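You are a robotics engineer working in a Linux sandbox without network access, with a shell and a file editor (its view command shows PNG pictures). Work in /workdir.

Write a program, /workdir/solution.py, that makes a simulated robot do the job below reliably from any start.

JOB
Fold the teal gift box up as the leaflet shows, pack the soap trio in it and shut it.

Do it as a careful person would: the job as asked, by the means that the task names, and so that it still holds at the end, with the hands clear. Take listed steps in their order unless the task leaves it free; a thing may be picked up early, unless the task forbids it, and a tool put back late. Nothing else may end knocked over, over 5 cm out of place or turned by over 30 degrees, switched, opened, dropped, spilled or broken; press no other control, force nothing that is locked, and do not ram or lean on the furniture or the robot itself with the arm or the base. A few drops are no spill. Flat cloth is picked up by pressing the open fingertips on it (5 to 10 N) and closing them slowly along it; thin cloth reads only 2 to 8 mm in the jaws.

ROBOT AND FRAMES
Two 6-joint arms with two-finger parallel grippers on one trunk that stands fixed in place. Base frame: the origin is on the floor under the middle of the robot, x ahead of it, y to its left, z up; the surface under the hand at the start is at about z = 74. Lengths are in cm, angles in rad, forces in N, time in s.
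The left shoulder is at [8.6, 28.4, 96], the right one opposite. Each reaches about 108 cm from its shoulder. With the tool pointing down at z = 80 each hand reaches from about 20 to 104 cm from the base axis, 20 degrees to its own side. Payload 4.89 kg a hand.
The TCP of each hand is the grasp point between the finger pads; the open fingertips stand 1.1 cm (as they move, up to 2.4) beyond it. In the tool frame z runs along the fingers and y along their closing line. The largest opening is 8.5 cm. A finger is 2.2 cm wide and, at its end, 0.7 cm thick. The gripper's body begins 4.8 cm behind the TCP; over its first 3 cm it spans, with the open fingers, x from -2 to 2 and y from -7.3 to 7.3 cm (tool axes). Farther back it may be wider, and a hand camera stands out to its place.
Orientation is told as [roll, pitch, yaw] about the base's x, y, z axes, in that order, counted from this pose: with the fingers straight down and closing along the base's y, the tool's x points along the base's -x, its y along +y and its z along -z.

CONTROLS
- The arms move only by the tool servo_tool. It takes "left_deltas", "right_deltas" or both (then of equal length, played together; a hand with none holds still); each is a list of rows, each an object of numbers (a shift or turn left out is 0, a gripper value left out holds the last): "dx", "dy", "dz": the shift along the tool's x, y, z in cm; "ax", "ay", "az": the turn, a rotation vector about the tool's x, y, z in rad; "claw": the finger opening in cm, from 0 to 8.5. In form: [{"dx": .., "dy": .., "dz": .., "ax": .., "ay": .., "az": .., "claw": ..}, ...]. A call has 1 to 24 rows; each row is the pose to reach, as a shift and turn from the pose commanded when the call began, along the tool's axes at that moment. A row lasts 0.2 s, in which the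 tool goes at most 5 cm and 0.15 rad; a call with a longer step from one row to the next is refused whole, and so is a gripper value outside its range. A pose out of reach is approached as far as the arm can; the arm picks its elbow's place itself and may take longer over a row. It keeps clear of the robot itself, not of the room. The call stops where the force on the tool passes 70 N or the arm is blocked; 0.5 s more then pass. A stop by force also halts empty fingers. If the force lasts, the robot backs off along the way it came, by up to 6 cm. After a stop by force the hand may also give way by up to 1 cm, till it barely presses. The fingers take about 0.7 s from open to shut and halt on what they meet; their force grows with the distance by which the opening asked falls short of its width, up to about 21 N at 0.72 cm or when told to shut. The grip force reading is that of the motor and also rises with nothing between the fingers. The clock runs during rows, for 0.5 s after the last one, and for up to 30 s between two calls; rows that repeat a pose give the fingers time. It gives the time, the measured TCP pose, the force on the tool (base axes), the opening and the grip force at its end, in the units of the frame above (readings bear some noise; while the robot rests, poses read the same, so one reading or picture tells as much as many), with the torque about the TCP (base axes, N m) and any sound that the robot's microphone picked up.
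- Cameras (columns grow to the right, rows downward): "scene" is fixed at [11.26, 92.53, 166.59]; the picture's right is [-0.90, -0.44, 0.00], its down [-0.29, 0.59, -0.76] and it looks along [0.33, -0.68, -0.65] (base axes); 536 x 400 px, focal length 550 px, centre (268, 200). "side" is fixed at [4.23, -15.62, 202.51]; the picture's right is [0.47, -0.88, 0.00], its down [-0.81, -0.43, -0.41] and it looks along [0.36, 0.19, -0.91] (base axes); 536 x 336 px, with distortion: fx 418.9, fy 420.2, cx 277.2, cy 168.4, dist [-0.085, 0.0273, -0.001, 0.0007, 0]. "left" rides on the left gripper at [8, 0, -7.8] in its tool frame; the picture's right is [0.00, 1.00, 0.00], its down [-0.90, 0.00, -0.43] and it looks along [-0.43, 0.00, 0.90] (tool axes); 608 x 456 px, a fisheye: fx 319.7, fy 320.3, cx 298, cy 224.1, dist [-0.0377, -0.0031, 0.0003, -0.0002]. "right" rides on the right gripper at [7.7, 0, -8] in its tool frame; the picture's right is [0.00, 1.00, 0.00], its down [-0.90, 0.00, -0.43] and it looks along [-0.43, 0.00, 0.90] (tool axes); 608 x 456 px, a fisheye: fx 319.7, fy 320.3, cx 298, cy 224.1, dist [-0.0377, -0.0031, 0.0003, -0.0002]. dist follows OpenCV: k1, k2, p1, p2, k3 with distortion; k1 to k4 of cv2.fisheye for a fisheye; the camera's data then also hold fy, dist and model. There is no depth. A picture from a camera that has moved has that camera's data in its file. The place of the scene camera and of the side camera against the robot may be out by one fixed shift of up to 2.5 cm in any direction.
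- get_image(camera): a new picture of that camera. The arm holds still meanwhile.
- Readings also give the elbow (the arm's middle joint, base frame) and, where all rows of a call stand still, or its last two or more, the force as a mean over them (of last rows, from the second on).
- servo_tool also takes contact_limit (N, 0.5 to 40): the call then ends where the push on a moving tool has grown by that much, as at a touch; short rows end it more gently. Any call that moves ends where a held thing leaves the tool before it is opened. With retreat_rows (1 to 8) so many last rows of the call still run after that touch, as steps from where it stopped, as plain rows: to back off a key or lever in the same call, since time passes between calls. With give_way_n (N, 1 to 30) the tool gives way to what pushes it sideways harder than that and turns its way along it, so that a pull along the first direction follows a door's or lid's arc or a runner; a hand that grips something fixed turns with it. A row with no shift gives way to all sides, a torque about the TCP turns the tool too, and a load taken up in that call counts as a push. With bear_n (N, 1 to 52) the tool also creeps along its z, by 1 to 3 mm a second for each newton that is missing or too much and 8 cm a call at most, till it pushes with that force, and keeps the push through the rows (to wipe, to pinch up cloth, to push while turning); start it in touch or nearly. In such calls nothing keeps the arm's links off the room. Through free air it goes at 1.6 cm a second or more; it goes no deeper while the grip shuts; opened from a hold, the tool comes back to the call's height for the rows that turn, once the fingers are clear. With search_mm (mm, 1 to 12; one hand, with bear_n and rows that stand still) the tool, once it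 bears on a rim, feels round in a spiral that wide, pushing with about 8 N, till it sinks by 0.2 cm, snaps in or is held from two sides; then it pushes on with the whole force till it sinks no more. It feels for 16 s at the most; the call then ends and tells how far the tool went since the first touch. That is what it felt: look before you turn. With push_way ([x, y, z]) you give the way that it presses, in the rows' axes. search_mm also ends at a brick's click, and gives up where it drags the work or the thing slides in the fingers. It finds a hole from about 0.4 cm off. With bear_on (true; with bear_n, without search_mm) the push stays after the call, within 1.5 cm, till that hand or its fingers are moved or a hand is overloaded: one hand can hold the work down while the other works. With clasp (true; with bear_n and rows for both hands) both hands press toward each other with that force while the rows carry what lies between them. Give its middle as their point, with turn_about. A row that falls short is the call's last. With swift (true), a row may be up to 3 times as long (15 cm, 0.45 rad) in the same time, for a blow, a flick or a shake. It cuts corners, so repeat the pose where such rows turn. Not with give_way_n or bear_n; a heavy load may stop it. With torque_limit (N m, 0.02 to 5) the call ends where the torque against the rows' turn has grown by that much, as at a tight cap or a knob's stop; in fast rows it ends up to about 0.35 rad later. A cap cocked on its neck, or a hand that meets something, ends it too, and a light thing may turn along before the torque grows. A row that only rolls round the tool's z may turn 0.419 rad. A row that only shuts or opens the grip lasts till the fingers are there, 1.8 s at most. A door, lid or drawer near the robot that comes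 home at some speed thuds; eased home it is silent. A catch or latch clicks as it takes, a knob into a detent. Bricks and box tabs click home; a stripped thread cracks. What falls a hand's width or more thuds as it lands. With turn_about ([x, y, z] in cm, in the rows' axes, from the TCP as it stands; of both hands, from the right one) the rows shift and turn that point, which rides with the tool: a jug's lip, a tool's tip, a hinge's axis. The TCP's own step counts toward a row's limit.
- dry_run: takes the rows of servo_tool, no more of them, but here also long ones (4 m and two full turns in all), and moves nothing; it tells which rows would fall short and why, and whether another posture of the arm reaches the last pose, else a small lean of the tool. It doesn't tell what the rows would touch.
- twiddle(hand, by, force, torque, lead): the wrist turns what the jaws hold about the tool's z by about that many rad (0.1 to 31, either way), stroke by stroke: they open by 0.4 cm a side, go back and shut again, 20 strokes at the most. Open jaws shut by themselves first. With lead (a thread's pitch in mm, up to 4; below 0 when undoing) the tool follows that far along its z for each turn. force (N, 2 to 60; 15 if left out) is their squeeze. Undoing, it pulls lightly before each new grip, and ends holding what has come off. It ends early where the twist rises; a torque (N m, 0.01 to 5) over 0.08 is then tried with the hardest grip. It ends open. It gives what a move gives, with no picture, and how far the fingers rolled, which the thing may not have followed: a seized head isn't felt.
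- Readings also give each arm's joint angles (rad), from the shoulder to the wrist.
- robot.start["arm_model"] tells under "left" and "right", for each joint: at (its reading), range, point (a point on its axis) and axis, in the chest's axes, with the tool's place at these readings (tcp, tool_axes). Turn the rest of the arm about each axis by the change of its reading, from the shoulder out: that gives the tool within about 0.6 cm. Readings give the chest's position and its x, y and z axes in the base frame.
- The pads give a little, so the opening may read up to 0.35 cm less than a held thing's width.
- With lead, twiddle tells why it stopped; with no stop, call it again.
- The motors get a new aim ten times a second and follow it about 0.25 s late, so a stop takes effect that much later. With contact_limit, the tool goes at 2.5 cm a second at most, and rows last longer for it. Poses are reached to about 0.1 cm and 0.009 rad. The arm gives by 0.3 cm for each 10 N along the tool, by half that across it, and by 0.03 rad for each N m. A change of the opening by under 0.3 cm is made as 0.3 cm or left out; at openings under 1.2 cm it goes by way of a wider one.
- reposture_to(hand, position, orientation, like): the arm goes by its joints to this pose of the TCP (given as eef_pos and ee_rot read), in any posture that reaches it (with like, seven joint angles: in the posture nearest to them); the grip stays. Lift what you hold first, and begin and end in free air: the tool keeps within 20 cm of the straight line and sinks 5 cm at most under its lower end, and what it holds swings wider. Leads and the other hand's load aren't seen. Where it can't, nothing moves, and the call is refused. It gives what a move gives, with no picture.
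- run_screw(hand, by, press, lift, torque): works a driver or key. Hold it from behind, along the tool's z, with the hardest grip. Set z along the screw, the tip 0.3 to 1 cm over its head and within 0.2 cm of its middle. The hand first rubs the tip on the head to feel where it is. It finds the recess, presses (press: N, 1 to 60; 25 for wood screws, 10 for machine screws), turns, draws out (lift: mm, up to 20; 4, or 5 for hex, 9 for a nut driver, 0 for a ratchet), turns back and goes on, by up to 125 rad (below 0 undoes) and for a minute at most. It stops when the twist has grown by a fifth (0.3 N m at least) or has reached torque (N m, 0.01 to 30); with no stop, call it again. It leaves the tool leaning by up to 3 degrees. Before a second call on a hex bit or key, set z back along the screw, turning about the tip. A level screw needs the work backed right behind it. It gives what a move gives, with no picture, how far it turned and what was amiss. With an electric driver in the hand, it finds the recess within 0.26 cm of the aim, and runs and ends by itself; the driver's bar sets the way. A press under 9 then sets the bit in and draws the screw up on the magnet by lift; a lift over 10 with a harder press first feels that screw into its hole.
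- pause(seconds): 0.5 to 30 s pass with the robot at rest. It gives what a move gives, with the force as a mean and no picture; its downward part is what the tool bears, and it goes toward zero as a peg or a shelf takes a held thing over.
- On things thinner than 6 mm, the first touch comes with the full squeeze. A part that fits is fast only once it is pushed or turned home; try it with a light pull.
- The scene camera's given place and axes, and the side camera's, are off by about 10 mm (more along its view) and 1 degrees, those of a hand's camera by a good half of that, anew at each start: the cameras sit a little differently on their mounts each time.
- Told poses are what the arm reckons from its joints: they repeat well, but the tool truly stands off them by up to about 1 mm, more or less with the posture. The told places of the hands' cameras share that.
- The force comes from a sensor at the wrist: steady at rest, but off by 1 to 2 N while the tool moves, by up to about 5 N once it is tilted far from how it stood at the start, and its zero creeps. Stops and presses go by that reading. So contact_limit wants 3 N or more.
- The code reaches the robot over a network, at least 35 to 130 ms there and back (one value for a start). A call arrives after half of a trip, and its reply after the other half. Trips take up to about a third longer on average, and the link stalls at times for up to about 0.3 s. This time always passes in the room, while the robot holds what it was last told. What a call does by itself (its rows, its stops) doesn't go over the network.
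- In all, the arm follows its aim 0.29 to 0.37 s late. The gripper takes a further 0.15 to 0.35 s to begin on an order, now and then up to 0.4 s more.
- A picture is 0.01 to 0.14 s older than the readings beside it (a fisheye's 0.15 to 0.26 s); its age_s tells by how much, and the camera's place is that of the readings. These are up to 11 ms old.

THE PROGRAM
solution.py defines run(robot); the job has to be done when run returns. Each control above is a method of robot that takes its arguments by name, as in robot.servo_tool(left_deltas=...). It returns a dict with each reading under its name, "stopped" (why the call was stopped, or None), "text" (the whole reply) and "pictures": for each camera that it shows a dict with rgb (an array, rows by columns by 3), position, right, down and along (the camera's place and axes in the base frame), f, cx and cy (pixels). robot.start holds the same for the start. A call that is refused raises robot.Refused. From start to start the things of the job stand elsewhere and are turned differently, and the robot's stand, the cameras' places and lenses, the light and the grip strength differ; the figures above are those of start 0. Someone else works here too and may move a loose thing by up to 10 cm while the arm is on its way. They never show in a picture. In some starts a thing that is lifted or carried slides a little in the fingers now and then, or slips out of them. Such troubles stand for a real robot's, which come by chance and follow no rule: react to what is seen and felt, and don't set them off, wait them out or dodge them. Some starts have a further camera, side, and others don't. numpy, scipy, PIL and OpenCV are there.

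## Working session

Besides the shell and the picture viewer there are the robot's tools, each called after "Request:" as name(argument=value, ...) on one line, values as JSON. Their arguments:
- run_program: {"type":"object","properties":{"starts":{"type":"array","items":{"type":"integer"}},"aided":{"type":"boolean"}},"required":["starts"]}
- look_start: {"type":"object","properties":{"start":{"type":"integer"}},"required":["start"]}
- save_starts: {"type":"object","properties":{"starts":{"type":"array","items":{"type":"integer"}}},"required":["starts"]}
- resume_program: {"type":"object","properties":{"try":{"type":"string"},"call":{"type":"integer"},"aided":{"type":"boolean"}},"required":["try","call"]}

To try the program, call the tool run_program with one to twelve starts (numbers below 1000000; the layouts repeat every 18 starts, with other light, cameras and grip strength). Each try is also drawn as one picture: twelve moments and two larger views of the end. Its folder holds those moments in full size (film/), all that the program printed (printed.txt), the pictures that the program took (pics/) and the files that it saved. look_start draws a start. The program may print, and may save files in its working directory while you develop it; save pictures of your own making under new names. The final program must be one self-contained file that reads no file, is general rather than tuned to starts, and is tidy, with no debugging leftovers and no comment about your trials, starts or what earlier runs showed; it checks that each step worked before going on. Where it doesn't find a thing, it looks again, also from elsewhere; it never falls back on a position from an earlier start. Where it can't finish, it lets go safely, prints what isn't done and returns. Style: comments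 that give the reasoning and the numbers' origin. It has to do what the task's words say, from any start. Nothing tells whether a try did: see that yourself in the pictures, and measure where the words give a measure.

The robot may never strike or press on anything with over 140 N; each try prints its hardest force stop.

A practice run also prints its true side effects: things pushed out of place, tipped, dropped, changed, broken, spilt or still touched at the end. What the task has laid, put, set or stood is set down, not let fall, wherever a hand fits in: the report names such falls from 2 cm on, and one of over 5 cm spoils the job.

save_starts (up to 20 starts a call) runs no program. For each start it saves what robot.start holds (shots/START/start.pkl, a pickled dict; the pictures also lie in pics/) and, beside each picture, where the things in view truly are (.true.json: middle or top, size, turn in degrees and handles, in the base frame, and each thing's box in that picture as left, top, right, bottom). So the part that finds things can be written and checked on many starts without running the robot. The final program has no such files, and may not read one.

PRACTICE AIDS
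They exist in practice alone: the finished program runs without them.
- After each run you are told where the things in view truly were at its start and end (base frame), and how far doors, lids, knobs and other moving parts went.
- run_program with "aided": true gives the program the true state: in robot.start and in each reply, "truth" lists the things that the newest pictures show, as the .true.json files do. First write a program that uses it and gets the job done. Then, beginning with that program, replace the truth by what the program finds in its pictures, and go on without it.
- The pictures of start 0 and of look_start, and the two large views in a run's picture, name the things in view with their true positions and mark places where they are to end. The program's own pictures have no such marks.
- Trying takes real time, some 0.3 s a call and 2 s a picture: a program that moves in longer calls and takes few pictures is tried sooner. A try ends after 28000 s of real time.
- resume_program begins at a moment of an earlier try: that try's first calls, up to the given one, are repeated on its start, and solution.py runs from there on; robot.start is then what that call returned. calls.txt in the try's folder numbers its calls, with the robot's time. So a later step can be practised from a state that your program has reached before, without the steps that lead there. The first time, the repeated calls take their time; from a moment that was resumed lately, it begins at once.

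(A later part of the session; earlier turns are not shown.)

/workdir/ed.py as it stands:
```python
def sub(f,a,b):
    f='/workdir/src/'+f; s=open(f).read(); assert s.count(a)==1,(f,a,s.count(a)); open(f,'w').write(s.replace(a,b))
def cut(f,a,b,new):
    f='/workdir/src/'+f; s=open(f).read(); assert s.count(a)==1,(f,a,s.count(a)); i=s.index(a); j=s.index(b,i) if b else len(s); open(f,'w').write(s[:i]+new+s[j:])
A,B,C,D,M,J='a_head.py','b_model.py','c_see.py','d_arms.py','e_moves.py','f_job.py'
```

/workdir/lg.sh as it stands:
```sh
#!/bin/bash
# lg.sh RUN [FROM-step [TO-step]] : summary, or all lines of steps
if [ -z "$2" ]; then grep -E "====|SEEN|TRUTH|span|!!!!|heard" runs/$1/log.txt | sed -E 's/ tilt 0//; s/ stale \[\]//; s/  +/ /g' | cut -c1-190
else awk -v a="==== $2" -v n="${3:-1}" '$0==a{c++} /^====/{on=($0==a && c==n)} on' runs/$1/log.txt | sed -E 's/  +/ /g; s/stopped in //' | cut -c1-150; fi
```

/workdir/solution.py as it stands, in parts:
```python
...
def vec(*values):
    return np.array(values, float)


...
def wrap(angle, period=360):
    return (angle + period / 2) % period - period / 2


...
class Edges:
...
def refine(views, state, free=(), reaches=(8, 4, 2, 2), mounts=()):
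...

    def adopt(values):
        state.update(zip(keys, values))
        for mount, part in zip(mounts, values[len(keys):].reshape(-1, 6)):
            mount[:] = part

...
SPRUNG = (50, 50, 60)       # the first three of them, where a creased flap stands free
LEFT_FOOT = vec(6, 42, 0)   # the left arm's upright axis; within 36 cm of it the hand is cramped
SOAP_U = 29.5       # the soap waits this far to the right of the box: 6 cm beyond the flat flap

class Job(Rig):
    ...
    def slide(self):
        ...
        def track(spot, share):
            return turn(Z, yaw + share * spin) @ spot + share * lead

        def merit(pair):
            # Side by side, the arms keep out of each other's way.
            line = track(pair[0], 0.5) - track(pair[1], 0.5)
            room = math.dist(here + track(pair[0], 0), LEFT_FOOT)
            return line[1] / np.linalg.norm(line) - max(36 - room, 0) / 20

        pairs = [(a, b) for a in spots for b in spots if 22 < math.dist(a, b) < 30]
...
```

Request:
run_program(starts=[23,28,30,32,34,35,27], aided=true)

```text
start 23: the program ran to its end; ended at 876 s after 430 calls; force stops 0; side effects: none; picture: runs/074_start23/film.png
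truly, at the start (base frame, cm): teal gift box middle [33.2, 17.2, 74.1], turned -87.0 degrees; soap trio middle [31.6, -17.4, 75.4], turned -171.0 degrees; teal gift box inside top [33.6, 17.2, 74.3], turned -87.0 degrees; leaflet middle [76.7, 8.9, 87.3], turned -91.0 degrees; teal gift box right lid wing middle [50.3, 8.0, 74.1], turned to 0.0 degrees (shut 90.0, open 0.0); teal gift box left lid wing middle [49.2, 28.2, 74.1], turned to 0.0 degrees (shut 90.0, open 0.0); teal gift box right back ear middle [42.0, 6.2, 74.1], turned to 0.0 degrees (shut 90.0, open 0.0); teal gift box tuck flap middle [57.4, 18.5, 74.1], turned to -0.0 degrees (shut 90.0, open 0.0); teal gift box right inner wall middle [34.2, -0.7, 74.1], turned to 0.0 degrees (shut 90.0, open 0.0); teal gift box right wall top middle [34.0, 2.2, 74.1], turned to 0.0 degrees (shut 90.0, open 0.0); teal gift box left back ear middle [40.7, 29.1, 74.1], turned to 0.0 degrees (shut 90.0, open 0.0); teal gift box lid middle [49.6, 18.1, 74.1], turned to -0.0 degrees (shut 90.0, open 0.0); teal gift box right outer wall middle [33.9, 5.2, 74.1], turned to -0.0 degrees (shut 90.0, open 0.0); teal gift box back wall middle [41.5, 17.6, 74.1], turned to -0.0 degrees (shut 90.0, open 0.0); teal gift box left inner wall middle [32.2, 35.1, 74.1], turned to 0.0 degrees (shut 90.0, open 0.0); teal gift box left wall top middle [32.4, 32.1, 74.1], turned to 0.0 degrees (shut 90.0, open 0.0)
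truly, at the end (base frame, cm): teal gift box middle [36.3, 2.2, 74.1], turned -94.0 degrees; soap trio middle [35.8, 2.2, 75.7], turned -94.0 degrees; teal gift box inside top [36.7, 2.1, 74.3], turned -94.0 degrees; teal gift box left wall top middle [36.9, 11.2, 79.4], turned to 94.8 degrees (shut 90.0, open 0.0); teal gift box right wall top middle [35.7, -6.8, 79.4], turned to 94.8 degrees (shut 90.0, open 0.0); teal gift box left outer wall middle [36.9, 11.5, 76.8], turned to 89.5 degrees (shut 90.0, open 0.0); teal gift box right outer wall middle [35.7, -7.2, 76.8], turned to 89.5 degrees (shut 90.0, open 0.0); teal gift box left front ear middle [33.7, 11.4, 76.7], turned to 89.5 degrees (shut 90.0, open 0.0); teal gift box left inner wall middle [36.9, 10.8, 76.8], turned to 85.5 degrees (shut 90.0, open 0.0); teal gift box right lid wing middle [35.8, -5.8, 77.3], turned to 97.6 degrees (shut 90.0, open 0.0); teal gift box left lid wing middle [36.9, 10.0, 77.3], turned to 101.0 degrees (shut 90.0, open 0.0); teal gift box right inner wall middle [35.7, -6.5, 76.8], turned to 85.5 degrees (shut 90.0, open 0.0); teal gift box left back ear middle [40.0, 10.9, 76.6], turned to 89.5 degrees (shut 90.0, open 0.0); teal gift box right back ear middle [38.8, -7.0, 76.6], turned to 89.5 degrees (shut 90.0, open 0.0); teal gift box lid middle [36.4, 2.2, 79.2], turned to 91.2 degrees (shut 90.0, open 0.0); teal gift box front wall middle [30.6, 2.6, 76.8], turned to 89.2 degrees (shut 90.0, open 0.0)
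truly, parts that move: teal gift box right lid wing turns from 90 (shut) to 0 (open) degrees: 0 at the start, 0 to 167 on the way, 97.6 at the end; teal gift box left lid wing turns from 90 (shut) to 0 (open) degrees: 0 at the start, 0 to 172 on the way, 101 at the end; teal gift box right back ear turns from 90 (shut) to 0 (open) degrees: 0 at the start, -40.4 to 156.5 on the way, 89.5 at the end; teal gift box tuck flap turns from 90 (shut) to 0 (open) degrees: -0 at the start, -24.6 to 119.4 on the way, 88.3 at the end; teal gift box right inner wall turns from 90 (shut) to 0 (open) degrees: 0 at the start, -15 to 109.7 on the way, 85.5 at the end; teal gift box right wall top turns from 90 (shut) to 0 (open) degrees: 0 at the start, -0.3 to 119.1 on the way, 94.8 at the end; teal gift box left back ear turns from 90 (shut) to 0 (open) degrees: 0 at the start, -40.4 to 154.2 on the way, 89.5 at the end; teal gift box lid turns from 90 (shut) to 0 (open) degrees: -0 at the start, -44.5 to 91.2 on the way, 91.2 at the end
result None
find box, set soap aside, slide box, calibrate, front wall, raise tuck flap, back wall, right ears, left ears, square walls, right side wall, left side wall, open lid, pack soap, tuck flap, right wing, left wing, shut lid

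start 28: the program ran to its end; ended at 880 s after 455 calls; force stops 0; side effects: none; picture: runs/074_start28/film.png
truly, at the start (base frame, cm): teal gift box middle [37.4, 15.5, 74.1], turned -50.0 degrees; soap trio middle [28.7, -15.0, 75.4], turned -106.0 degrees; teal gift box inside top [37.8, 15.7, 74.3], turned -50.0 degrees; teal gift box right inner wall middle [48.9, 1.7, 74.1], turned to 0.0 degrees (shut 90.0, open 0.0); teal gift box tuck flap middle [56.1, 30.9, 74.1], turned to -0.0 degrees (shut 90.0, open 0.0); teal gift box right wall top middle [47.0, 3.9, 74.1], turned to 0.0 degrees (shut 90.0, open 0.0); teal gift box lid middle [50.1, 25.9, 74.1], turned to -0.0 degrees (shut 90.0, open 0.0); teal gift box right outer wall middle [45.1, 6.2, 74.1], turned to -0.0 degrees (shut 90.0, open 0.0); leaflet middle [76.7, 13.0, 87.3], turned -92.0 degrees; teal gift box left lid wing middle [43.8, 33.8, 74.1], turned to 0.0 degrees (shut 90.0, open 0.0); teal gift box right front ear middle [38.5, 1.4, 74.1], turned to -0.0 degrees (shut 90.0, open 0.0); teal gift box right back ear middle [51.1, 11.8, 74.1], turned to 0.0 degrees (shut 90.0, open 0.0); teal gift box right lid wing middle [56.7, 18.2, 74.1], turned to 0.0 degrees (shut 90.0, open 0.0); teal gift box back wall middle [43.9, 20.8, 74.1], turned to -0.0 degrees (shut 90.0, open 0.0); teal gift box left back ear middle [36.4, 29.5, 74.1], turned to 0.0 degrees (shut 90.0, open 0.0); teal gift box front wall middle [31.1, 10.2, 74.1], turned to 0.0 degrees (shut 90.0, open 0.0)
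truly, at the end (base frame, cm): teal gift box middle [35.7, 0.5, 74.1], turned -92.0 degrees; soap trio middle [35.4, 0.5, 75.7], turned -91.0 degrees; teal gift box inside top [36.1, 0.5, 74.3], turned -92.0 degrees; teal gift box left wall top middle [36.0, 9.6, 79.4], turned to 94.4 degrees (shut 90.0, open 0.0); teal gift box right wall top middle [35.4, -8.5, 79.4], turned to 94.6 degrees (shut 90.0, open 0.0); teal gift box left outer wall middle [36.0, 9.9, 76.8], turned to 89.5 degrees (shut 90.0, open 0.0); teal gift box right outer wall middle [35.4, -8.8, 76.8], turned to 89.5 degrees (shut 90.0, open 0.0); teal gift box left front ear middle [32.8, 9.7, 76.7], turned to 89.5 degrees (shut 90.0, open 0.0); teal gift box right front ear middle [32.2, -8.4, 76.7], turned to 89.5 degrees (shut 90.0, open 0.0); teal gift box left inner wall middle [36.0, 9.2, 76.8], turned to 86.0 degrees (shut 90.0, open 0.0); teal gift box left lid wing middle [36.0, 8.4, 77.3], turned to 101.0 degrees (shut 90.0, open 0.0); teal gift box right lid wing middle [35.4, -7.4, 77.3], turned to 97.7 degrees (shut 90.0, open 0.0); teal gift box right inner wall middle [35.4, -8.1, 76.8], turned to 85.8 degrees (shut 90.0, open 0.0); teal gift box left back ear middle [39.1, 9.4, 76.6], turned to 89.5 degrees (shut 90.0, open 0.0); teal gift box right back ear middle [38.5, -8.6, 76.6], turned to 89.5 degrees (shut 90.0, open 0.0); teal gift box lid middle [35.8, 0.5, 79.2], turned to 91.3 degrees (shut 90.0, open 0.0)
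truly, parts that move: teal gift box right inner wall turns from 90 (shut) to 0 (open) degrees: 0 at the start, -13.7 to 109.7 on the way, 85.8 at the end; teal gift box tuck flap turns from 90 (shut) to 0 (open) degrees: -0 at the start, -25 to 119.5 on the way, 88.3 at the end; teal gift box right wall top turns from 90 (shut) to 0 (open) degrees: 0 at the start, -0.3 to 117.9 on the way, 94.6 at the end; teal gift box lid turns from 90 (shut) to 0 (open) degrees: -0 at the start, -45.5 to 91.3 on the way, 91.3 at the end; teal gift box right outer wall turns from 90 (shut) to 0 (open) degrees: -0 at the start, -0.1 to 90.2 on the way, 89.5 at the end; teal gift box left lid wing turns from 90 (shut) to 0 (open) degrees: 0 at the start, 0 to 172 on the way, 101 at the end; teal gift box right front ear turns from 90 (shut) to 0 (open) degrees: -0 at the start, -51.6 to 152.4 on the way, 89.5 at the end; teal gift box right back ear turns from 90 (shut) to 0 (open) degrees: 0 at the start, -45 to 155.7 on the way, 89.5 at the end
set soap aside: the soap could not be gripped
result None
find box, set soap aside x2, slide box x3, calibrate, front wall, raise tuck flap, back wall, right ears, left ears, square walls, right side wall, left side wall, open lid, pack soap, tuck flap, right wing, left wing, shut lid

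start 30: the program ran to its end; ended at 986 s after 492 calls; force stops 0; side effects: none; picture: runs/074_start30/film.png
truly, at the start (base frame, cm): teal gift box middle [39.0, 10.3, 74.1], turned -74.0 degrees; soap trio middle [53.6, -15.5, 75.4], turned -149.0 degrees; teal gift box inside top [39.4, 10.4, 74.3], turned -74.0 degrees; teal gift box right inner wall middle [43.9, -7.0, 74.1], turned to 0.0 degrees (shut 90.0, open 0.0); teal gift box right wall top middle [43.1, -4.2, 74.1], turned to 0.0 degrees (shut 90.0, open 0.0); teal gift box left lid wing middle [52.2, 24.5, 74.1], turned to 0.0 degrees (shut 90.0, open 0.0); teal gift box left back ear middle [43.8, 23.5, 74.1], turned to 0.0 degrees (shut 90.0, open 0.0); teal gift box right outer wall middle [42.3, -1.3, 74.1], turned to -0.0 degrees (shut 90.0, open 0.0); teal gift box right back ear middle [50.0, 1.4, 74.1], turned to 0.0 degrees (shut 90.0, open 0.0); teal gift box right front ear middle [34.3, -3.0, 74.1], turned to -0.0 degrees (shut 90.0, open 0.0); teal gift box left inner wall middle [34.2, 27.5, 74.1], turned to 0.0 degrees (shut 90.0, open 0.0); teal gift box left wall top middle [35.0, 24.7, 74.1], turned to 0.0 degrees (shut 90.0, open 0.0); teal gift box lid middle [54.8, 14.7, 74.1], turned to -0.0 degrees (shut 90.0, open 0.0); teal gift box right lid wing middle [57.7, 5.0, 74.1], turned to 0.0 degrees (shut 90.0, open 0.0); teal gift box left outer wall middle [35.8, 21.8, 74.1], turned to -0.0 degrees (shut 90.0, open 0.0); teal gift box tuck flap middle [62.3, 16.8, 74.1], turned to -0.0 degrees (shut 90.0, open 0.0)
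truly, at the end (base frame, cm): teal gift box middle [55.3, 0.3, 74.1], turned -92.0 degrees; soap trio middle [54.3, 0.2, 75.7], turned -93.0 degrees; teal gift box inside top [55.7, 0.2, 74.3], turned -92.0 degrees; teal gift box left wall top middle [55.6, 9.3, 79.4], turned to 94.7 degrees (shut 90.0, open 0.0); teal gift box right wall top middle [55.0, -8.8, 79.4], turned to 94.7 degrees (shut 90.0, open 0.0); teal gift box left front ear middle [52.5, 9.4, 76.7], turned to 89.5 degrees (shut 90.0, open 0.0); teal gift box right front ear middle [51.8, -8.6, 76.7], turned to 89.5 degrees (shut 90.0, open 0.0); teal gift box left outer wall middle [55.7, 9.6, 76.8], turned to 89.5 degrees (shut 90.0, open 0.0); teal gift box right outer wall middle [55.0, -9.1, 76.8], turned to 89.5 degrees (shut 90.0, open 0.0); teal gift box left inner wall middle [55.6, 8.9, 76.8], turned to 85.5 degrees (shut 90.0, open 0.0); teal gift box left lid wing middle [55.6, 8.1, 77.3], turned to 100.9 degrees (shut 90.0, open 0.0); teal gift box right lid wing middle [55.1, -7.8, 77.3], turned to 95.2 degrees (shut 90.0, open 0.0); teal gift box right inner wall middle [55.0, -8.4, 76.8], turned to 85.5 degrees (shut 90.0, open 0.0); teal gift box left back ear middle [58.8, 9.2, 76.6], turned to 89.5 degrees (shut 90.0, open 0.0); teal gift box right back ear middle [58.1, -8.9, 76.6], turned to 89.5 degrees (shut 90.0, open 0.0); teal gift box lid middle [55.4, 0.3, 79.2], turned to 91.5 degrees (shut 90.0, open 0.0)
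truly, parts that move: teal gift box right inner wall turns from 90 (shut) to 0 (open) degrees: 0 at the start, -13.1 to 108.6 on the way, 85.5 at the end; teal gift box right wall top turns from 90 (shut) to 0 (open) degrees: 0 at the start, -0.3 to 116.6 on the way, 94.7 at the end; teal gift box left lid wing turns from 90 (shut) to 0 (open) degrees: 0 at the start, 0 to 172 on the way, 100.9 at the end; teal gift box left back ear turns from 90 (shut) to 0 (open) degrees: 0 at the start, -47.5 to 157.1 on the way, 89.5 at the end; teal gift box right outer wall turns from 90 (shut) to 0 (open) degrees: -0 at the start, -0.1 to 90.1 on the way, 89.5 at the end; teal gift box right back ear turns from 90 (shut) to 0 (open) degrees: 0 at the start, -47.5 to 154.7 on the way, 89.5 at the end; teal gift box right front ear turns from 90 (shut) to 0 (open) degrees: -0 at the start, -47.5 to 155.5 on the way, 89.5 at the end; teal gift box left inner wall turns from 90 (shut) to 0 (open) degrees: 0 at the start, -19.9 to 107.7 on the way, 85.5 at the end
result None
find box, set soap aside, slide box, calibrate, front wall, raise tuck flap, back wall, right ears, left ears, square walls, right side wall, left side wall, open lid, pack soap, tuck flap, right wing, left wing, shut lid x4

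start 32: the program ran to its end; ended at 885 s after 428 calls; force stops 0; side effects: none; picture: runs/074_start32/film.png
truly, at the start (base frame, cm): teal gift box middle [42.5, 16.5, 74.1], turned -122.0 degrees; soap trio middle [54.9, -9.7, 75.4], turned -3.0 degrees; teal gift box inside top [42.8, 16.2, 74.3], turned -122.0 degrees; teal gift box right lid wing middle [51.2, -0.9, 74.1], turned to 0.0 degrees (shut 90.0, open 0.0); teal gift box tuck flap middle [63.0, 3.6, 74.1], turned to -0.0 degrees (shut 90.0, open 0.0); teal gift box lid middle [56.4, 7.7, 74.1], turned to -0.0 degrees (shut 90.0, open 0.0); teal gift box right back ear middle [43.4, 2.4, 74.1], turned to 0.0 degrees (shut 90.0, open 0.0); teal gift box back wall middle [49.6, 12.0, 74.1], turned to -0.0 degrees (shut 90.0, open 0.0); teal gift box left lid wing middle [61.9, 16.3, 74.1], turned to 0.0 degrees (shut 90.0, open 0.0); teal gift box right outer wall middle [36.1, 6.3, 74.1], turned to -0.0 degrees (shut 90.0, open 0.0); teal gift box right wall top middle [34.6, 3.7, 74.1], turned to 0.0 degrees (shut 90.0, open 0.0); leaflet middle [79.9, 13.9, 87.3], turned -90.0 degrees; teal gift box right inner wall middle [33.0, 1.3, 74.1], turned to 0.0 degrees (shut 90.0, open 0.0); teal gift box left inner wall middle [52.0, 31.7, 74.1], turned to 0.0 degrees (shut 90.0, open 0.0); teal gift box left wall top middle [50.4, 29.2, 74.1], turned to 0.0 degrees (shut 90.0, open 0.0); teal gift box left back ear middle [55.5, 21.9, 74.1], turned to 0.0 degrees (shut 90.0, open 0.0)
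truly, at the end (base frame, cm): teal gift box middle [38.3, 2.0, 74.1], turned -87.0 degrees; soap trio middle [38.0, 2.0, 75.7], turned 93.0 degrees; teal gift box inside top [38.7, 2.0, 74.3], turned -87.0 degrees; teal gift box left wall top middle [37.9, 11.0, 79.4], turned to 94.7 degrees (shut 90.0, open 0.0); teal gift box right wall top middle [38.7, -7.1, 79.4], turned to 91.8 degrees (shut 90.0, open 0.0); teal gift box left outer wall middle [37.9, 11.3, 76.8], turned to 89.5 degrees (shut 90.0, open 0.0); teal gift box left front ear middle [34.7, 10.8, 76.7], turned to 89.5 degrees (shut 90.0, open 0.0); teal gift box right outer wall middle [38.7, -7.4, 76.8], turned to 89.5 degrees (shut 90.0, open 0.0); teal gift box right front ear middle [35.5, -7.2, 76.7], turned to 89.5 degrees (shut 90.0, open 0.0); teal gift box left inner wall middle [37.9, 10.6, 76.8], turned to 84.5 degrees (shut 90.0, open 0.0); teal gift box left lid wing middle [38.0, 9.8, 77.3], turned to 101.1 degrees (shut 90.0, open 0.0); teal gift box right lid wing middle [38.7, -6.0, 77.3], turned to 95.7 degrees (shut 90.0, open 0.0); teal gift box right inner wall middle [38.7, -6.7, 76.8], turned to 87.8 degrees (shut 90.0, open 0.0); teal gift box left back ear middle [41.1, 11.1, 76.6], turned to 89.5 degrees (shut 90.0, open 0.0); teal gift box right back ear middle [41.9, -6.9, 76.6], turned to 89.5 degrees (shut 90.0, open 0.0); teal gift box lid middle [38.4, 2.0, 79.2], turned to 91.1 degrees (shut 90.0, open 0.0)
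truly, parts that move: teal gift box right lid wing turns from 90 (shut) to 0 (open) degrees: 0 at the start, 0 to 163.5 on the way, 95.7 at the end; teal gift box tuck flap turns from 90 (shut) to 0 (open) degrees: -0 at the start, -24.3 to 118.9 on the way, 88.4 at the end; teal gift box lid turns from 90 (shut) to 0 (open) degrees: -0 at the start, -45.2 to 91.1 on the way, 91.1 at the end; teal gift box right back ear turns from 90 (shut) to 0 (open) degrees: 0 at the start, -32 to 153.8 on the way, 89.5 at the end; teal gift box back wall turns from 90 (shut) to 0 (open) degrees: -0 at the start, -0 to 149.1 on the way, 91.4 at the end; teal gift box left lid wing turns from 90 (shut) to 0 (open) degrees: 0 at the start, 0 to 172 on the way, 101.1 at the end; teal gift box right outer wall turns from 90 (shut) to 0 (open) degrees: -0 at the start, -0.2 to 90.5 on the way, 89.5 at the end; teal gift box right wall top turns from 90 (shut) to 0 (open) degrees: 0 at the start, -0.3 to 111.7 on the way, 91.8 at the end
result None
find box, set soap aside, slide box, calibrate, front wall, raise tuck flap, back wall, right ears, left ears, square walls, right side wall, left side wall, open lid, pack soap, tuck flap, right wing, left wing, shut lid

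start 34: the program ran to its end; ended at 862 s after 441 calls; force stops 0; side effects: none; picture: runs/074_start34/film.png
truly, at the start (base frame, cm): teal gift box middle [44.3, 18.9, 74.1], turned -124.0 degrees; soap trio middle [56.5, -22.8, 75.4], turned -163.0 degrees; teal gift box inside top [44.6, 18.7, 74.3], turned -124.0 degrees; teal gift box right lid wing middle [52.4, 1.3, 74.1], turned to 0.0 degrees (shut 90.0, open 0.0); teal gift box right back ear middle [44.7, 4.8, 74.1], turned to 0.0 degrees (shut 90.0, open 0.0); teal gift box tuck flap middle [64.4, 5.4, 74.1], turned to -0.0 degrees (shut 90.0, open 0.0); teal gift box left inner wall middle [54.3, 33.8, 74.1], turned to 0.0 degrees (shut 90.0, open 0.0); teal gift box left wall top middle [52.6, 31.3, 74.1], turned to 0.0 degrees (shut 90.0, open 0.0); teal gift box left front ear middle [43.9, 33.0, 74.1], turned to -0.0 degrees (shut 90.0, open 0.0); teal gift box lid middle [57.9, 9.7, 74.1], turned to -0.0 degrees (shut 90.0, open 0.0); teal gift box left outer wall middle [51.0, 28.9, 74.1], turned to -0.0 degrees (shut 90.0, open 0.0); leaflet middle [81.4, 3.4, 87.3], turned -89.0 degrees; teal gift box left back ear middle [57.5, 23.9, 74.1], turned to 0.0 degrees (shut 90.0, open 0.0); teal gift box right inner wall middle [34.3, 4.0, 74.1], turned to 0.0 degrees (shut 90.0, open 0.0); teal gift box right wall top middle [35.9, 6.5, 74.1], turned to 0.0 degrees (shut 90.0, open 0.0); teal gift box back wall middle [51.2, 14.3, 74.1], turned to -0.0 degrees (shut 90.0, open 0.0)
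truly, at the end (base frame, cm): teal gift box middle [41.4, 0.7, 74.1], turned -94.0 degrees; soap trio middle [40.9, 0.8, 75.7], turned -94.0 degrees; teal gift box inside top [41.8, 0.7, 74.3], turned -94.0 degrees; teal gift box right wall top middle [40.7, -8.3, 79.4], turned to 94.9 degrees (shut 90.0, open 0.0); teal gift box left wall top middle [42.1, 9.7, 79.4], turned to 94.8 degrees (shut 90.0, open 0.0); teal gift box right outer wall middle [40.6, -8.6, 76.8], turned to 89.5 degrees (shut 90.0, open 0.0); teal gift box right front ear middle [37.5, -8.0, 76.7], turned to 89.5 degrees (shut 90.0, open 0.0); teal gift box left outer wall middle [42.1, 10.0, 76.8], turned to 89.5 degrees (shut 90.0, open 0.0); teal gift box left front ear middle [38.9, 9.9, 76.7], turned to 89.5 degrees (shut 90.0, open 0.0); teal gift box right inner wall middle [40.7, -7.9, 76.8], turned to 85.5 degrees (shut 90.0, open 0.0); teal gift box right lid wing middle [40.8, -7.2, 77.3], turned to 99.1 degrees (shut 90.0, open 0.0); teal gift box left inner wall middle [42.0, 9.4, 76.8], turned to 85.5 degrees (shut 90.0, open 0.0); teal gift box left lid wing middle [42.0, 8.5, 77.3], turned to 101.0 degrees (shut 90.0, open 0.0); teal gift box right back ear middle [43.8, -8.5, 76.6], turned to 89.5 degrees (shut 90.0, open 0.0); teal gift box left back ear middle [45.2, 9.5, 76.6], turned to 89.5 degrees (shut 90.0, open 0.0); teal gift box lid middle [41.4, 0.7, 79.2], turned to 91.2 degrees (shut 90.0, open 0.0)
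truly, parts that move: teal gift box right lid wing turns from 90 (shut) to 0 (open) degrees: 0 at the start, 0 to 169.1 on the way, 99.1 at the end; teal gift box right back ear turns from 90 (shut) to 0 (open) degrees: 0 at the start, -54.1 to 155.6 on the way, 89.5 at the end; teal gift box tuck flap turns from 90 (shut) to 0 (open) degrees: -0 at the start, -27.3 to 119.3 on the way, 88.3 at the end; teal gift box left inner wall turns from 90 (shut) to 0 (open) degrees: 0 at the start, -14.6 to 108.8 on the way, 85.5 at the end; teal gift box left wall top turns from 90 (shut) to 0 (open) degrees: 0 at the start, -0.4 to 118.3 on the way, 94.8 at the end; teal gift box left front ear turns from 90 (shut) to 0 (open) degrees: -0 at the start, -45.9 to 154.8 on the way, 89.5 at the end; teal gift box lid turns from 90 (shut) to 0 (open) degrees: -0 at the start, -44.7 to 91.2 on the way, 91.2 at the end; teal gift box left outer wall turns from 90 (shut) to 0 (open) degrees: -0 at the start, -3.7 to 90.4 on the way, 89.5 at the end
result None
find box, set soap aside, slide box x2, calibrate, front wall, raise tuck flap, back wall, right ears, left ears, square walls, right side wall, left side wall, open lid, pack soap, tuck flap, right wing, left wing, shut lid

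start 35: the program ran to its end; ended at 866 s after 430 calls; force stops 0; side effects: none; picture: runs/074_start35/film.png
truly, at the start (base frame, cm): teal gift box middle [37.8, 12.1, 74.1], turned -124.0 degrees; soap trio middle [46.7, -15.9, 75.4], turned -94.0 degrees; teal gift box inside top [38.1, 11.9, 74.3], turned -124.0 degrees; teal gift box tuck flap middle [58.0, -1.3, 74.1], turned to -0.0 degrees (shut 90.0, open 0.0); teal gift box left inner wall middle [47.7, 27.1, 74.1], turned to 0.0 degrees (shut 90.0, open 0.0); teal gift box right lid wing middle [46.0, -5.5, 74.1], turned to 0.0 degrees (shut 90.0, open 0.0); teal gift box left wall top middle [46.1, 24.6, 74.1], turned to 0.0 degrees (shut 90.0, open 0.0); teal gift box lid middle [51.5, 3.0, 74.1], turned to -0.0 degrees (shut 90.0, open 0.0); leaflet middle [82.0, 7.9, 87.3], turned -94.0 degrees; teal gift box left outer wall middle [44.4, 22.1, 74.1], turned to -0.0 degrees (shut 90.0, open 0.0); teal gift box left back ear middle [51.0, 17.2, 74.1], turned to 0.0 degrees (shut 90.0, open 0.0); teal gift box right back ear middle [38.3, -1.9, 74.1], turned to 0.0 degrees (shut 90.0, open 0.0); teal gift box left front ear middle [37.3, 26.2, 74.1], turned to -0.0 degrees (shut 90.0, open 0.0); teal gift box left lid wing middle [57.2, 11.4, 74.1], turned to 0.0 degrees (shut 90.0, open 0.0); teal gift box back wall middle [44.7, 7.5, 74.1], turned to -0.0 degrees (shut 90.0, open 0.0)
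truly, at the end (base frame, cm): teal gift box middle [39.4, 1.5, 74.1], turned -90.0 degrees; soap trio middle [39.1, 1.7, 75.7], turned -89.0 degrees; teal gift box inside top [39.8, 1.5, 74.3], turned -90.0 degrees; teal gift box right wall top middle [39.4, -7.5, 79.4], turned to 94.2 degrees (shut 90.0, open 0.0); teal gift box left wall top middle [39.4, 10.5, 79.4], turned to 94.8 degrees (shut 90.0, open 0.0); teal gift box right outer wall middle [39.4, -7.9, 76.8], turned to 89.5 degrees (shut 90.0, open 0.0); teal gift box right front ear middle [36.2, -7.5, 76.7], turned to 89.5 degrees (shut 90.0, open 0.0); teal gift box left outer wall middle [39.4, 10.8, 76.8], turned to 89.5 degrees (shut 90.0, open 0.0); teal gift box left front ear middle [36.2, 10.5, 76.7], turned to 89.5 degrees (shut 90.0, open 0.0); teal gift box right lid wing middle [39.4, -6.5, 77.3], turned to 96.8 degrees (shut 90.0, open 0.0); teal gift box right inner wall middle [39.4, -7.2, 76.8], turned to 86.2 degrees (shut 90.0, open 0.0); teal gift box left inner wall middle [39.4, 10.2, 76.8], turned to 85.5 degrees (shut 90.0, open 0.0); teal gift box left lid wing middle [39.4, 9.3, 77.3], turned to 100.9 degrees (shut 90.0, open 0.0); teal gift box right back ear middle [42.5, -7.5, 76.6], turned to 89.5 degrees (shut 90.0, open 0.0); teal gift box left back ear middle [42.5, 10.5, 76.6], turned to 89.5 degrees (shut 90.0, open 0.0); teal gift box lid middle [39.4, 1.5, 79.2], turned to 91.2 degrees (shut 90.0, open 0.0)
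truly, parts that move: teal gift box tuck flap turns from 90 (shut) to 0 (open) degrees: -0 at the start, -25.3 to 118.9 on the way, 88.3 at the end; teal gift box left inner wall turns from 90 (shut) to 0 (open) degrees: 0 at the start, -17.3 to 108.1 on the way, 85.5 at the end; teal gift box right lid wing turns from 90 (shut) to 0 (open) degrees: 0 at the start, 0 to 165.4 on the way, 96.8 at the end; teal gift box left wall top turns from 90 (shut) to 0 (open) degrees: 0 at the start, -0.4 to 121.6 on the way, 94.8 at the end; teal gift box lid turns from 90 (shut) to 0 (open) degrees: -0 at the start, -44.5 to 91.2 on the way, 91.2 at the end; teal gift box left outer wall turns from 90 (shut) to 0 (open) degrees: -0 at the start, -4.6 to 90.3 on the way, 89.5 at the end; teal gift box left back ear turns from 90 (shut) to 0 (open) degrees: 0 at the start, -48.1 to 155 on the way, 89.5 at the end; teal gift box right back ear turns from 90 (shut) to 0 (open) degrees: 0 at the start, -48.1 to 154.4 on the way, 89.5 at the end
result None
find box, set soap aside, slide box, calibrate, front wall, raise tuck flap, back wall, right ears, left ears, square walls, right side wall, left side wall, open lid, pack soap, tuck flap, right wing, left wing, shut lid

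start 27: the program ran to its end; ended at 896 s after 442 calls; force stops 0; side effects: none; picture: runs/074_start27/film.png
truly, at the start (base frame, cm): teal gift box middle [36.3, 21.9, 74.1], turned -64.0 degrees; soap trio middle [41.3, -13.3, 75.4], turned -110.0 degrees; teal gift box inside top [36.7, 22.1, 74.3], turned -64.0 degrees; teal gift box left lid wing middle [46.8, 38.3, 74.1], turned to 0.0 degrees (shut 90.0, open 0.0); teal gift box tuck flap middle [58.1, 32.5, 74.1], turned to -0.0 degrees (shut 90.0, open 0.0); teal gift box left back ear middle [38.6, 35.8, 74.1], turned to 0.0 degrees (shut 90.0, open 0.0); teal gift box lid middle [51.1, 29.1, 74.1], turned to -0.0 degrees (shut 90.0, open 0.0); leaflet middle [75.9, 16.0, 87.3], turned -97.0 degrees; teal gift box right inner wall middle [44.2, 5.8, 74.1], turned to 0.0 degrees (shut 90.0, open 0.0); teal gift box back wall middle [43.8, 25.6, 74.1], turned to -0.0 degrees (shut 90.0, open 0.0); teal gift box left inner wall middle [28.5, 38.1, 74.1], turned to 0.0 degrees (shut 90.0, open 0.0); teal gift box right wall top middle [42.9, 8.5, 74.1], turned to 0.0 degrees (shut 90.0, open 0.0); teal gift box left wall top middle [29.8, 35.4, 74.1], turned to 0.0 degrees (shut 90.0, open 0.0); teal gift box left outer wall middle [31.1, 32.7, 74.1], turned to -0.0 degrees (shut 90.0, open 0.0); teal gift box right back ear middle [48.7, 15.2, 74.1], turned to 0.0 degrees (shut 90.0, open 0.0); teal gift box right outer wall middle [41.6, 11.2, 74.1], turned to -0.0 degrees (shut 90.0, open 0.0)
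truly, at the end (base frame, cm): teal gift box middle [33.8, 0.9, 74.1], turned -91.0 degrees; soap trio middle [33.4, 0.8, 75.7], turned -91.0 degrees; teal gift box inside top [34.2, 0.9, 74.3], turned -91.0 degrees; teal gift box left wall top middle [33.9, 9.9, 79.4], turned to 94.8 degrees (shut 90.0, open 0.0); teal gift box right wall top middle [33.7, -8.1, 79.4], turned to 94.7 degrees (shut 90.0, open 0.0); teal gift box left outer wall middle [33.9, 10.3, 76.8], turned to 89.5 degrees (shut 90.0, open 0.0); teal gift box left front ear middle [30.7, 10.0, 76.7], turned to 89.5 degrees (shut 90.0, open 0.0); teal gift box right outer wall middle [33.7, -8.4, 76.8], turned to 89.5 degrees (shut 90.0, open 0.0); teal gift box right front ear middle [30.5, -8.0, 76.7], turned to 89.5 degrees (shut 90.0, open 0.0); teal gift box left inner wall middle [33.9, 9.6, 76.8], turned to 85.5 degrees (shut 90.0, open 0.0); teal gift box left lid wing middle [33.9, 8.8, 77.3], turned to 101.1 degrees (shut 90.0, open 0.0); teal gift box right inner wall middle [33.7, -7.8, 76.8], turned to 85.7 degrees (shut 90.0, open 0.0); teal gift box right lid wing middle [33.7, -7.0, 77.3], turned to 98.2 degrees (shut 90.0, open 0.0); teal gift box left back ear middle [37.1, 9.9, 76.6], turned to 89.5 degrees (shut 90.0, open 0.0); teal gift box right back ear middle [36.8, -8.1, 76.6], turned to 89.5 degrees (shut 90.0, open 0.0); teal gift box lid middle [33.9, 0.9, 79.2], turned to 91.1 degrees (shut 90.0, open 0.0)
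truly, parts that move: teal gift box left lid wing turns from 90 (shut) to 0 (open) degrees: 0 at the start, 0 to 172 on the way, 101.1 at the end; teal gift box tuck flap turns from 90 (shut) to 0 (open) degrees: -0 at the start, -25.2 to 119.1 on the way, 88.4 at the end; teal gift box left back ear turns from 90 (shut) to 0 (open) degrees: 0 at the start, -37.6 to 156.2 on the way, 89.5 at the end; teal gift box lid turns from 90 (shut) to 0 (open) degrees: -0 at the start, -44.7 to 91.1 on the way, 91.1 at the end; teal gift box right inner wall turns from 90 (shut) to 0 (open) degrees: 0 at the start, -12.1 to 108.5 on the way, 85.7 at the end; teal gift box back wall turns from 90 (shut) to 0 (open) degrees: -0 at the start, -0 to 150.4 on the way, 91.4 at the end; teal gift box left inner wall turns from 90 (shut) to 0 (open) degrees: 0 at the start, -19.7 to 108.1 on the way, 85.5 at the end; teal gift box right wall top turns from 90 (shut) to 0 (open) degrees: 0 at the start, -0.3 to 116.3 on the way, 94.7 at the end
slide box: the left arm fell short of its pose
result None
find box, set soap aside, slide box x2, calibrate, front wall, raise tuck flap, back wall, right ears, left ears, square walls, right side wall, left side wall, open lid, pack soap, tuck flap, right wing, left wing, shut lid
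```

```bash
cd /workdir; cp -r src src_v4; ./lg.sh 074_start30 | sed -n '/pack soap/,$p' | sed -E 's/Lfe=.*Ri=[0-9]*//' ; for k in 1 2; do ./lg.sh 074_start30 "shut lid" $k | grep -v "SEEN\|TRUTH"; done
```

```text
==== pack soap
[348] t=675 SEEN (44.78 1.11 -95.3) front=90 back=90 lid=-21 tuck=-5  agree 0.94 soap [44.5 1.28 84.83 0.96]
 TRUTH (44.83 1.30 -95.2) front=89 back=89 lid=-20 tuck=-6  soap ([44.5, 1.2, 75.7], -95.0) stale ['lid']
==== tuck flap
[368] t=718 SEEN (44.84 0.90 -95.2) front=90 back=90 lid=-5 tuck=68  agree 0.93 soap [44.59 1.01 84.48 0.96]
 TRUTH (44.90 1.10 -94.9) front=89 back=89 lid=-20 tuck=69  soap ([44.6, 1.1, 75.7], -95.0) stale ['lid']
==== right wing
[385] t=751 SEEN (44.89 0.72 -94.9) front=90 back=90 lid=-11 tuck=69  agree 0.93 soap [44.64 0.86 84.98 0.96]
 TRUTH (44.90 0.90 -94.9) front=90 back=91 lid=-6 tuck=68  soap ([44.6, 0.9, 75.7], -95.0) stale ['lid']
==== left wing
[402] t=786 SEEN (44.87 0.69 -94.8) front=90 back=90 lid=-11 tuck=69  agree 0.95 soap [44.59 0.88 84.76 0.96]
 TRUTH (44.93 0.90 -94.6) front=90 back=89 lid=-10 tuck=68  soap ([44.6, 0.9, 75.7], -95.0) stale ['lid']
==== shut lid
[423] t=831 SEEN (44.96 0.77 -95.1) front=90 back=90 lid=-271 tuck=86  agree 0.94 soap [44.59 0.88 84.76 0.96]
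 TRUTH (45.10 0.90 -94.9) front=90 back=89 lid=91 tuck=68  soap ([44.6, 0.9, 75.7], -95.0) stale ['tuck']
==== shut lid
[446] t=882 SEEN (48.35 0.51 -94.1) front=90 back=90 lid=-272 tuck=86  agree 0.92 soap [44.59 0.88 84.76 0.96]
 TRUTH (48.50 0.60 -93.7) front=90 back=89 lid=92 tuck=68  soap ([47.9, 0.6, 75.7], -94.0) stale ['tuck']
==== shut lid
[469] t=933 SEEN (51.74 0.29 -93.2) front=90 back=90 lid=-272 tuck=86  agree 0.92 soap [44.59 0.88 84.76 0.96]
 TRUTH (51.87 0.40 -92.8) front=90 back=89 lid=91 tuck=68  soap ([51.1, 0.3, 75.7], -93.0) stale ['tuck']
==== shut lid
[492] t=985 SEEN (55.18 0.12 -92.4) front=90 back=90 lid=88 tuck=86  agree 0.92 soap [44.59 0.88 84.76 0.96]
 TRUTH (55.33 0.27 -92.1) front=90 back=89 lid=92 tuck=68  soap ([54.3, 0.2, 75.7], -93.0) stale ['tuck']
==== shut lid
 [403] shut_lid:1016 r p=[ 1.43 9.94 19.84] F=[-1.1 1.7 0.2] w=4.96 
 [404] shut_lid:1020 r p=[ 1.55 9.17 17.93] F=[ 0. -0.2 0.1] w=4.96 
 [405] shut_lid:1020 r p=[ 1.63 6.95 17.09] F=[-0.2 -0.3 0.9] w=4.37 
 [406] shut_lid:1020 r p=[ 1.68 6.09 16.59] F=[0.6 0.4 2.3] w=3.81 
 [407] shut_lid:1020 r p=[ 1.44 5.56 16.65] F=[ 0.6 -0.4 3.6] w=3.44 
 [408] shut_lid:1021 r p=[ 0.08 -3.17 12.04] F=[ 2.2 -0.6 2.6] w=3.47 
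 [409] shut_lid:1021 r p=[ 0.06 -4.89 8.79] F=[ 1.3 -1.6 3.5] w=3.47 
 [410] shut_lid:1025 r p=[ 0.06 -5.37 7.26] F=[ 1.3 -1.6 4.5] w=5.68 
 [412] shut_lid:1028 r p=[ 0.11 -5.37 9.14] F=[ 0.9 -1.5 -0.1] w=5.63 
 [413] shut_lid:1029 r p=[ 0.07 -5.35 17.14] F=[ 1.2 -1.8 0.1] w=5.63 
 [414] pictures:1076 l p=[17.1 -0.89 14. ] F=[0.9 1.6 0.5] w=0.0 r p=[16.95 -0.96 14.09] F=[-0.1 1.4 -0.4] w=0.0 
 [419] pictures:1076 l p=[21.98 -3.04 23.03] F=[-1.1 -1.7 -0.7] w=0.0 r p=[22.08 -2.98 22.93] F=[-0.2 -1.1 0.7] w=0.0 
==== shut lid
 [424] shut_lid:1016 r p=[-0.02 -6.67 8.49] F=[2.6 0.5 0.5] w=5.04 
 [425] shut_lid:1020 r p=[ 0.01 -7.1 6.58] F=[-0.5 1.1 -0.2] w=5.04 
 [426] shut_lid:1020 r p=[-0. -6. 4.58] F=[ 0.3 -2.4 6.7] w=4.45 
 [427] shut_lid:1020 r p=[-0.03 -6.02 4.74] F=[-1.1 -0.9 9.9] w=4.03 
 [428] shut_lid:1020 r p=[-0.03 -6.03 4.74] F=[-1.1 -0.9 10.6] w=4.0 
 [429] shut_lid:1021 r p=[ 0.1 -4.75 5.62] F=[-0.8 -0.1 0.3] w=3.39 row 4 (right hand): the held thing left the tool; the commanded pose is now the
 [430] shut_lid:1021 r p=[ 0.68 1.36 13.63] F=[-3. -0.6 -0.8] w=3.39 
 [431] shut_lid:1021 r p=[ 0.01 -3.12 11.99] F=[-1.7 -0.3 0.7] w=3.39 
 [432] shut_lid:1021 r p=[-0.03 -4.88 8.76] F=[-0.6 0.6 0.4] w=3.39 
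 [433] shut_lid:1025 r p=[-0.01 -5.32 7.34] F=[-2.1 -1.2 3.2] w=5.6 
 [435] shut_lid:1028 r p=[-0.02 -5.36 9.15] F=[-2.1 -0.6 -0.2] w=5.6 
 [436] shut_lid:1029 r p=[ 0.05 -5.39 17.15] F=[-2.2 -1.1 -0.7] w=5.6 
 [437] pictures:1076 l p=[16.99 -1.01 14.02] F=[1. 2. 0.8] w=0.0 r p=[16.95 -0.95 13.99] F=[-0.4 1.6 0. ] w=0.0 
 [442] pictures:1076 l p=[21.96 -3.02 23.04] F=[-0.7 -1.8 -1.2] w=0.0 r p=[22.03 -3.03 23.03] F=[ 0.1 -0.7 0.3] w=0.0 
```

```bash
cd /workdir; ./lg.sh 074_start28 "set soap aside" 1; ./lg.sh 074_start27 "slide box" 1;  ./lg.sh 074_start27 | head -8
```

```text
==== set soap aside
 [11] grip_soap:1255 r p=[-0.04 0. 15.05] F=[ 0. -0.4 0.8] w=8.53 
 [14] grip_soap:1262 r p=[ 0.05 -0.01 9.05] F=[ 0.2 0.1 -0.2] w=6.83 
 [15] grip_soap:1263 r p=[-0.01 0.01 4.53] F=[-0.6 0.5 0.5] w=6.83 row 7 (right hand): the force on the tool changed by as much as was asked; the 
!!!! Setback('the soap could not be gripped')
 [16] withdraw:658 r p=[-0.01 0.01 4.53] F=[-0.7 0.1 0.1] w=8.53 
 [17] withdraw:660 r p=[-0.01 0.01 24.04] F=[-0.1 0.2 -0.6] w=8.53 
 [18] pictures:1076 l p=[21.95 -2.97 22.96] F=[-0.5 1. -0.2] w=0.0 r p=[21.98 -2.99 23.01] F=[-0.4 -1. 0.6] w=0.0 
[22] t=27 SEEN (37.64 14.97 -51.0) agree 0.98 soap [29.07 -9.17 72.87 0.97]
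 TRUTH (37.44 15.48 -50.3) tilt 0 soap ([29.1, -8.7, 75.4], -106.0) stale []
==== slide box
 [30] slide:1214 l p=[11.79 12.2 12.81] F=[ 1.8 0.5 -0.3] w=0.0 r p=[15.77 5.94 12.79] F=[-1.6 -0.9 0.3] w=0.0 
 [31] slide:1215 l p=[11.76 12.08 3.48] F=[-0.1 -0.2 0.6] w=0.0 r p=[15.84 5.9 3.54] F=[ 0.6 1.3 -0.3] w=0.0 
 [32] slide:1221 l p=[-12.41 13.56 2.91] F=[3.5 0.5 7.3] w=0.0 r p=[34.04 -4.45 2.9 ] F=[-2.5 0.3 6.4] w=0.0 
 [33] slide:1221 l p=[-19.21 13.4 2.89] F=[5. 1.3 7.7] w=0.0 r p=[37.8 -6.93 2.86] F=[-3. 0.3 7.5] w=0.0 
!!!! Setback('the left arm fell short of its pose')
 [34] withdraw:658 <l [-19.26 13.39 2.87] [4. 1. 8.]> r p=[37.82 -6.96 2.87] F=[-1.1 1. 2.8] w=0.0 
 [35] withdraw:660 <l [-19.3 13.35 2.9 ] [2. 1. 6.]> r p=[39.37 -7.83 23.89] F=[-0.4 -1. -0.4] w=0.0 
 [36] withdraw:658 l p=[-19.32 13.34 2.91] F=[1.8 1.7 3.1] w=0.0 
 [37] withdraw:660 l p=[-21.34 13.32 23.93] F=[ 0.1 0.1 -0.9] w=0.0 
 [38] pictures:1076 l p=[21.82 -3.2 23.14] F=[-0.9 -0.2 0.4] w=0.0 r p=[21.92 -3.02 23. ] F=[ 0.7 -0.3 -0.3] w=0.0 
 [43] pictures:1076 l p=[22.07 -2.99 22.82] F=[-0. -0.4 -0.2] w=0.0 r p=[21.99 -2.98 23.07] F=[-0.3 0.6 0.6] w=0.0 
[47] t=74 SEEN (35.01 2.48 -90.9) agree 0.98 soap [ 36.84 -29.72 180.12 0.97]
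 TRUTH (34.71 2.70 -91.2) tilt 0 soap ([36.4, -29.5, 75.4], -180.0) stale []
==== find box
span [18. 65.] mounts {'left': array([-0.11, 0.49, -0.33, -0.32, 0.56, 0.14]), 'right': array([ 0.1 , -0.18, -0.08, -0.26, -0.2 , -0.27])}
[10] t=9 SEEN (36.55 21.71 -63.8) agree 0.98 soap [ 41.73 -13.48 70.17 0.98]
 TRUTH (36.29 21.93 -64.1) soap ([41.3, -13.3, 75.4], -110.0)
==== set soap aside
[29] t=40 SEEN (36.64 21.74 -63.8) agree 0.97 soap [ 36.68 -29.64 -179.92 0.97]
 TRUTH (36.30 21.94 -64.0) soap ([36.4, -29.5, 75.4], -180.0)
==== slide box
```

```bash
cd /workdir; python3 - <<'E'
from ed import *
sub(C,'''        adopt(values)
    return state
''','''        adopt(values)
    # A fit may arrive at a crease's angle the long way round.
    return {**state, **{name: wrap(state[name] - 90) + 90 for name in free}}
''')
sub(J,'''            # Side by side, the arms keep out of each other's way.
            line = track(pair[0], 0.5) - track(pair[1], 0.5)
            room = math.dist(here + track(pair[0], 0), LEFT_FOOT)
            return line[1] / np.linalg.norm(line) - max(36 - room, 0) / 20
''','''            # Side by side, the arms keep out of each other's way. Within 36 cm of its own arm's
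            # foot, a hand is cramped.
            line = track(pair[0], 0.5) - track(pair[1], 0.5)
            room = min(math.dist(here + track(spot, share), foot)
                       for spot, foot in zip(pair, ARM_FEET) for share in (0, 1))
            return line[1] / np.linalg.norm(line) - max(36 - room, 0) / 20
''')
sub(J,"LEFT_FOOT = vec(6, 42, 0)   # the left arm's upright axis; within 36 cm of it the hand is cramped\n","ARM_FEET = vec(6, 42, 0), vec(6, -42, 0)    # the first joints' upright axes, from the arm model\n")
E
grep -l -E "slid in|not in the hand|been moved" runs/*/log.txt | tr '\n' ' '; grep -h -E "!!!!" runs/0[67]*/log.txt | sed -E 's/[0-9]+/N/g' | cut -c1-90 | sort | uniq -c; ./mk.py final; awk 'length>100{print FILENAME":"FNR": "length}' src/[a-g]_*.py; python3 -m pyflakes solution.py 2>&1 | head
```

```text
runs/068_start8/log.txt       3     log('!!!!',repr(sys.exc_info()[N])[:N]); super().let_go()
     22 !!!! Setback('stopped in row N (left hand): the force on the tool passed its limit at N N 
      2 !!!! Setback('stopped in row N (right hand): the arm was blocked; the commanded pose is no
      1 !!!! Setback('the box has been moved')
      6 !!!! Setback('the fingers did not get astride the side wall')
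      3 !!!! Setback('the flap would not come up')
      3 !!!! Setback('the left arm fell short of its pose')
      8 !!!! Setback('the right arm fell short of its pose')
      7 !!!! Setback('the soap could not be gripped')
src/b_model.py:69: 101
src/c_see.py:75: 101
src/c_see.py:87: 103
src/c_see.py:90: 103
src/c_see.py:93: 108
src/c_see.py:105: 104
src/c_see.py:181: 102
src/c_see.py:209: 101
src/e_moves.py:111: 101
src/e_moves.py:112: 102
src/e_moves.py:296: 107
src/e_moves.py:307: 104
src/e_moves.py:345: 101
src/f_job.py:54: 103
src/f_job.py:79: 102
src/f_job.py:107: 101
src/f_job.py:203: 102
src/f_job.py:209: 104
src/f_job.py:298: 102
src/f_job.py:414: 101
src/g_run.py:11: 108
python3.13: No module named pyflakes
```

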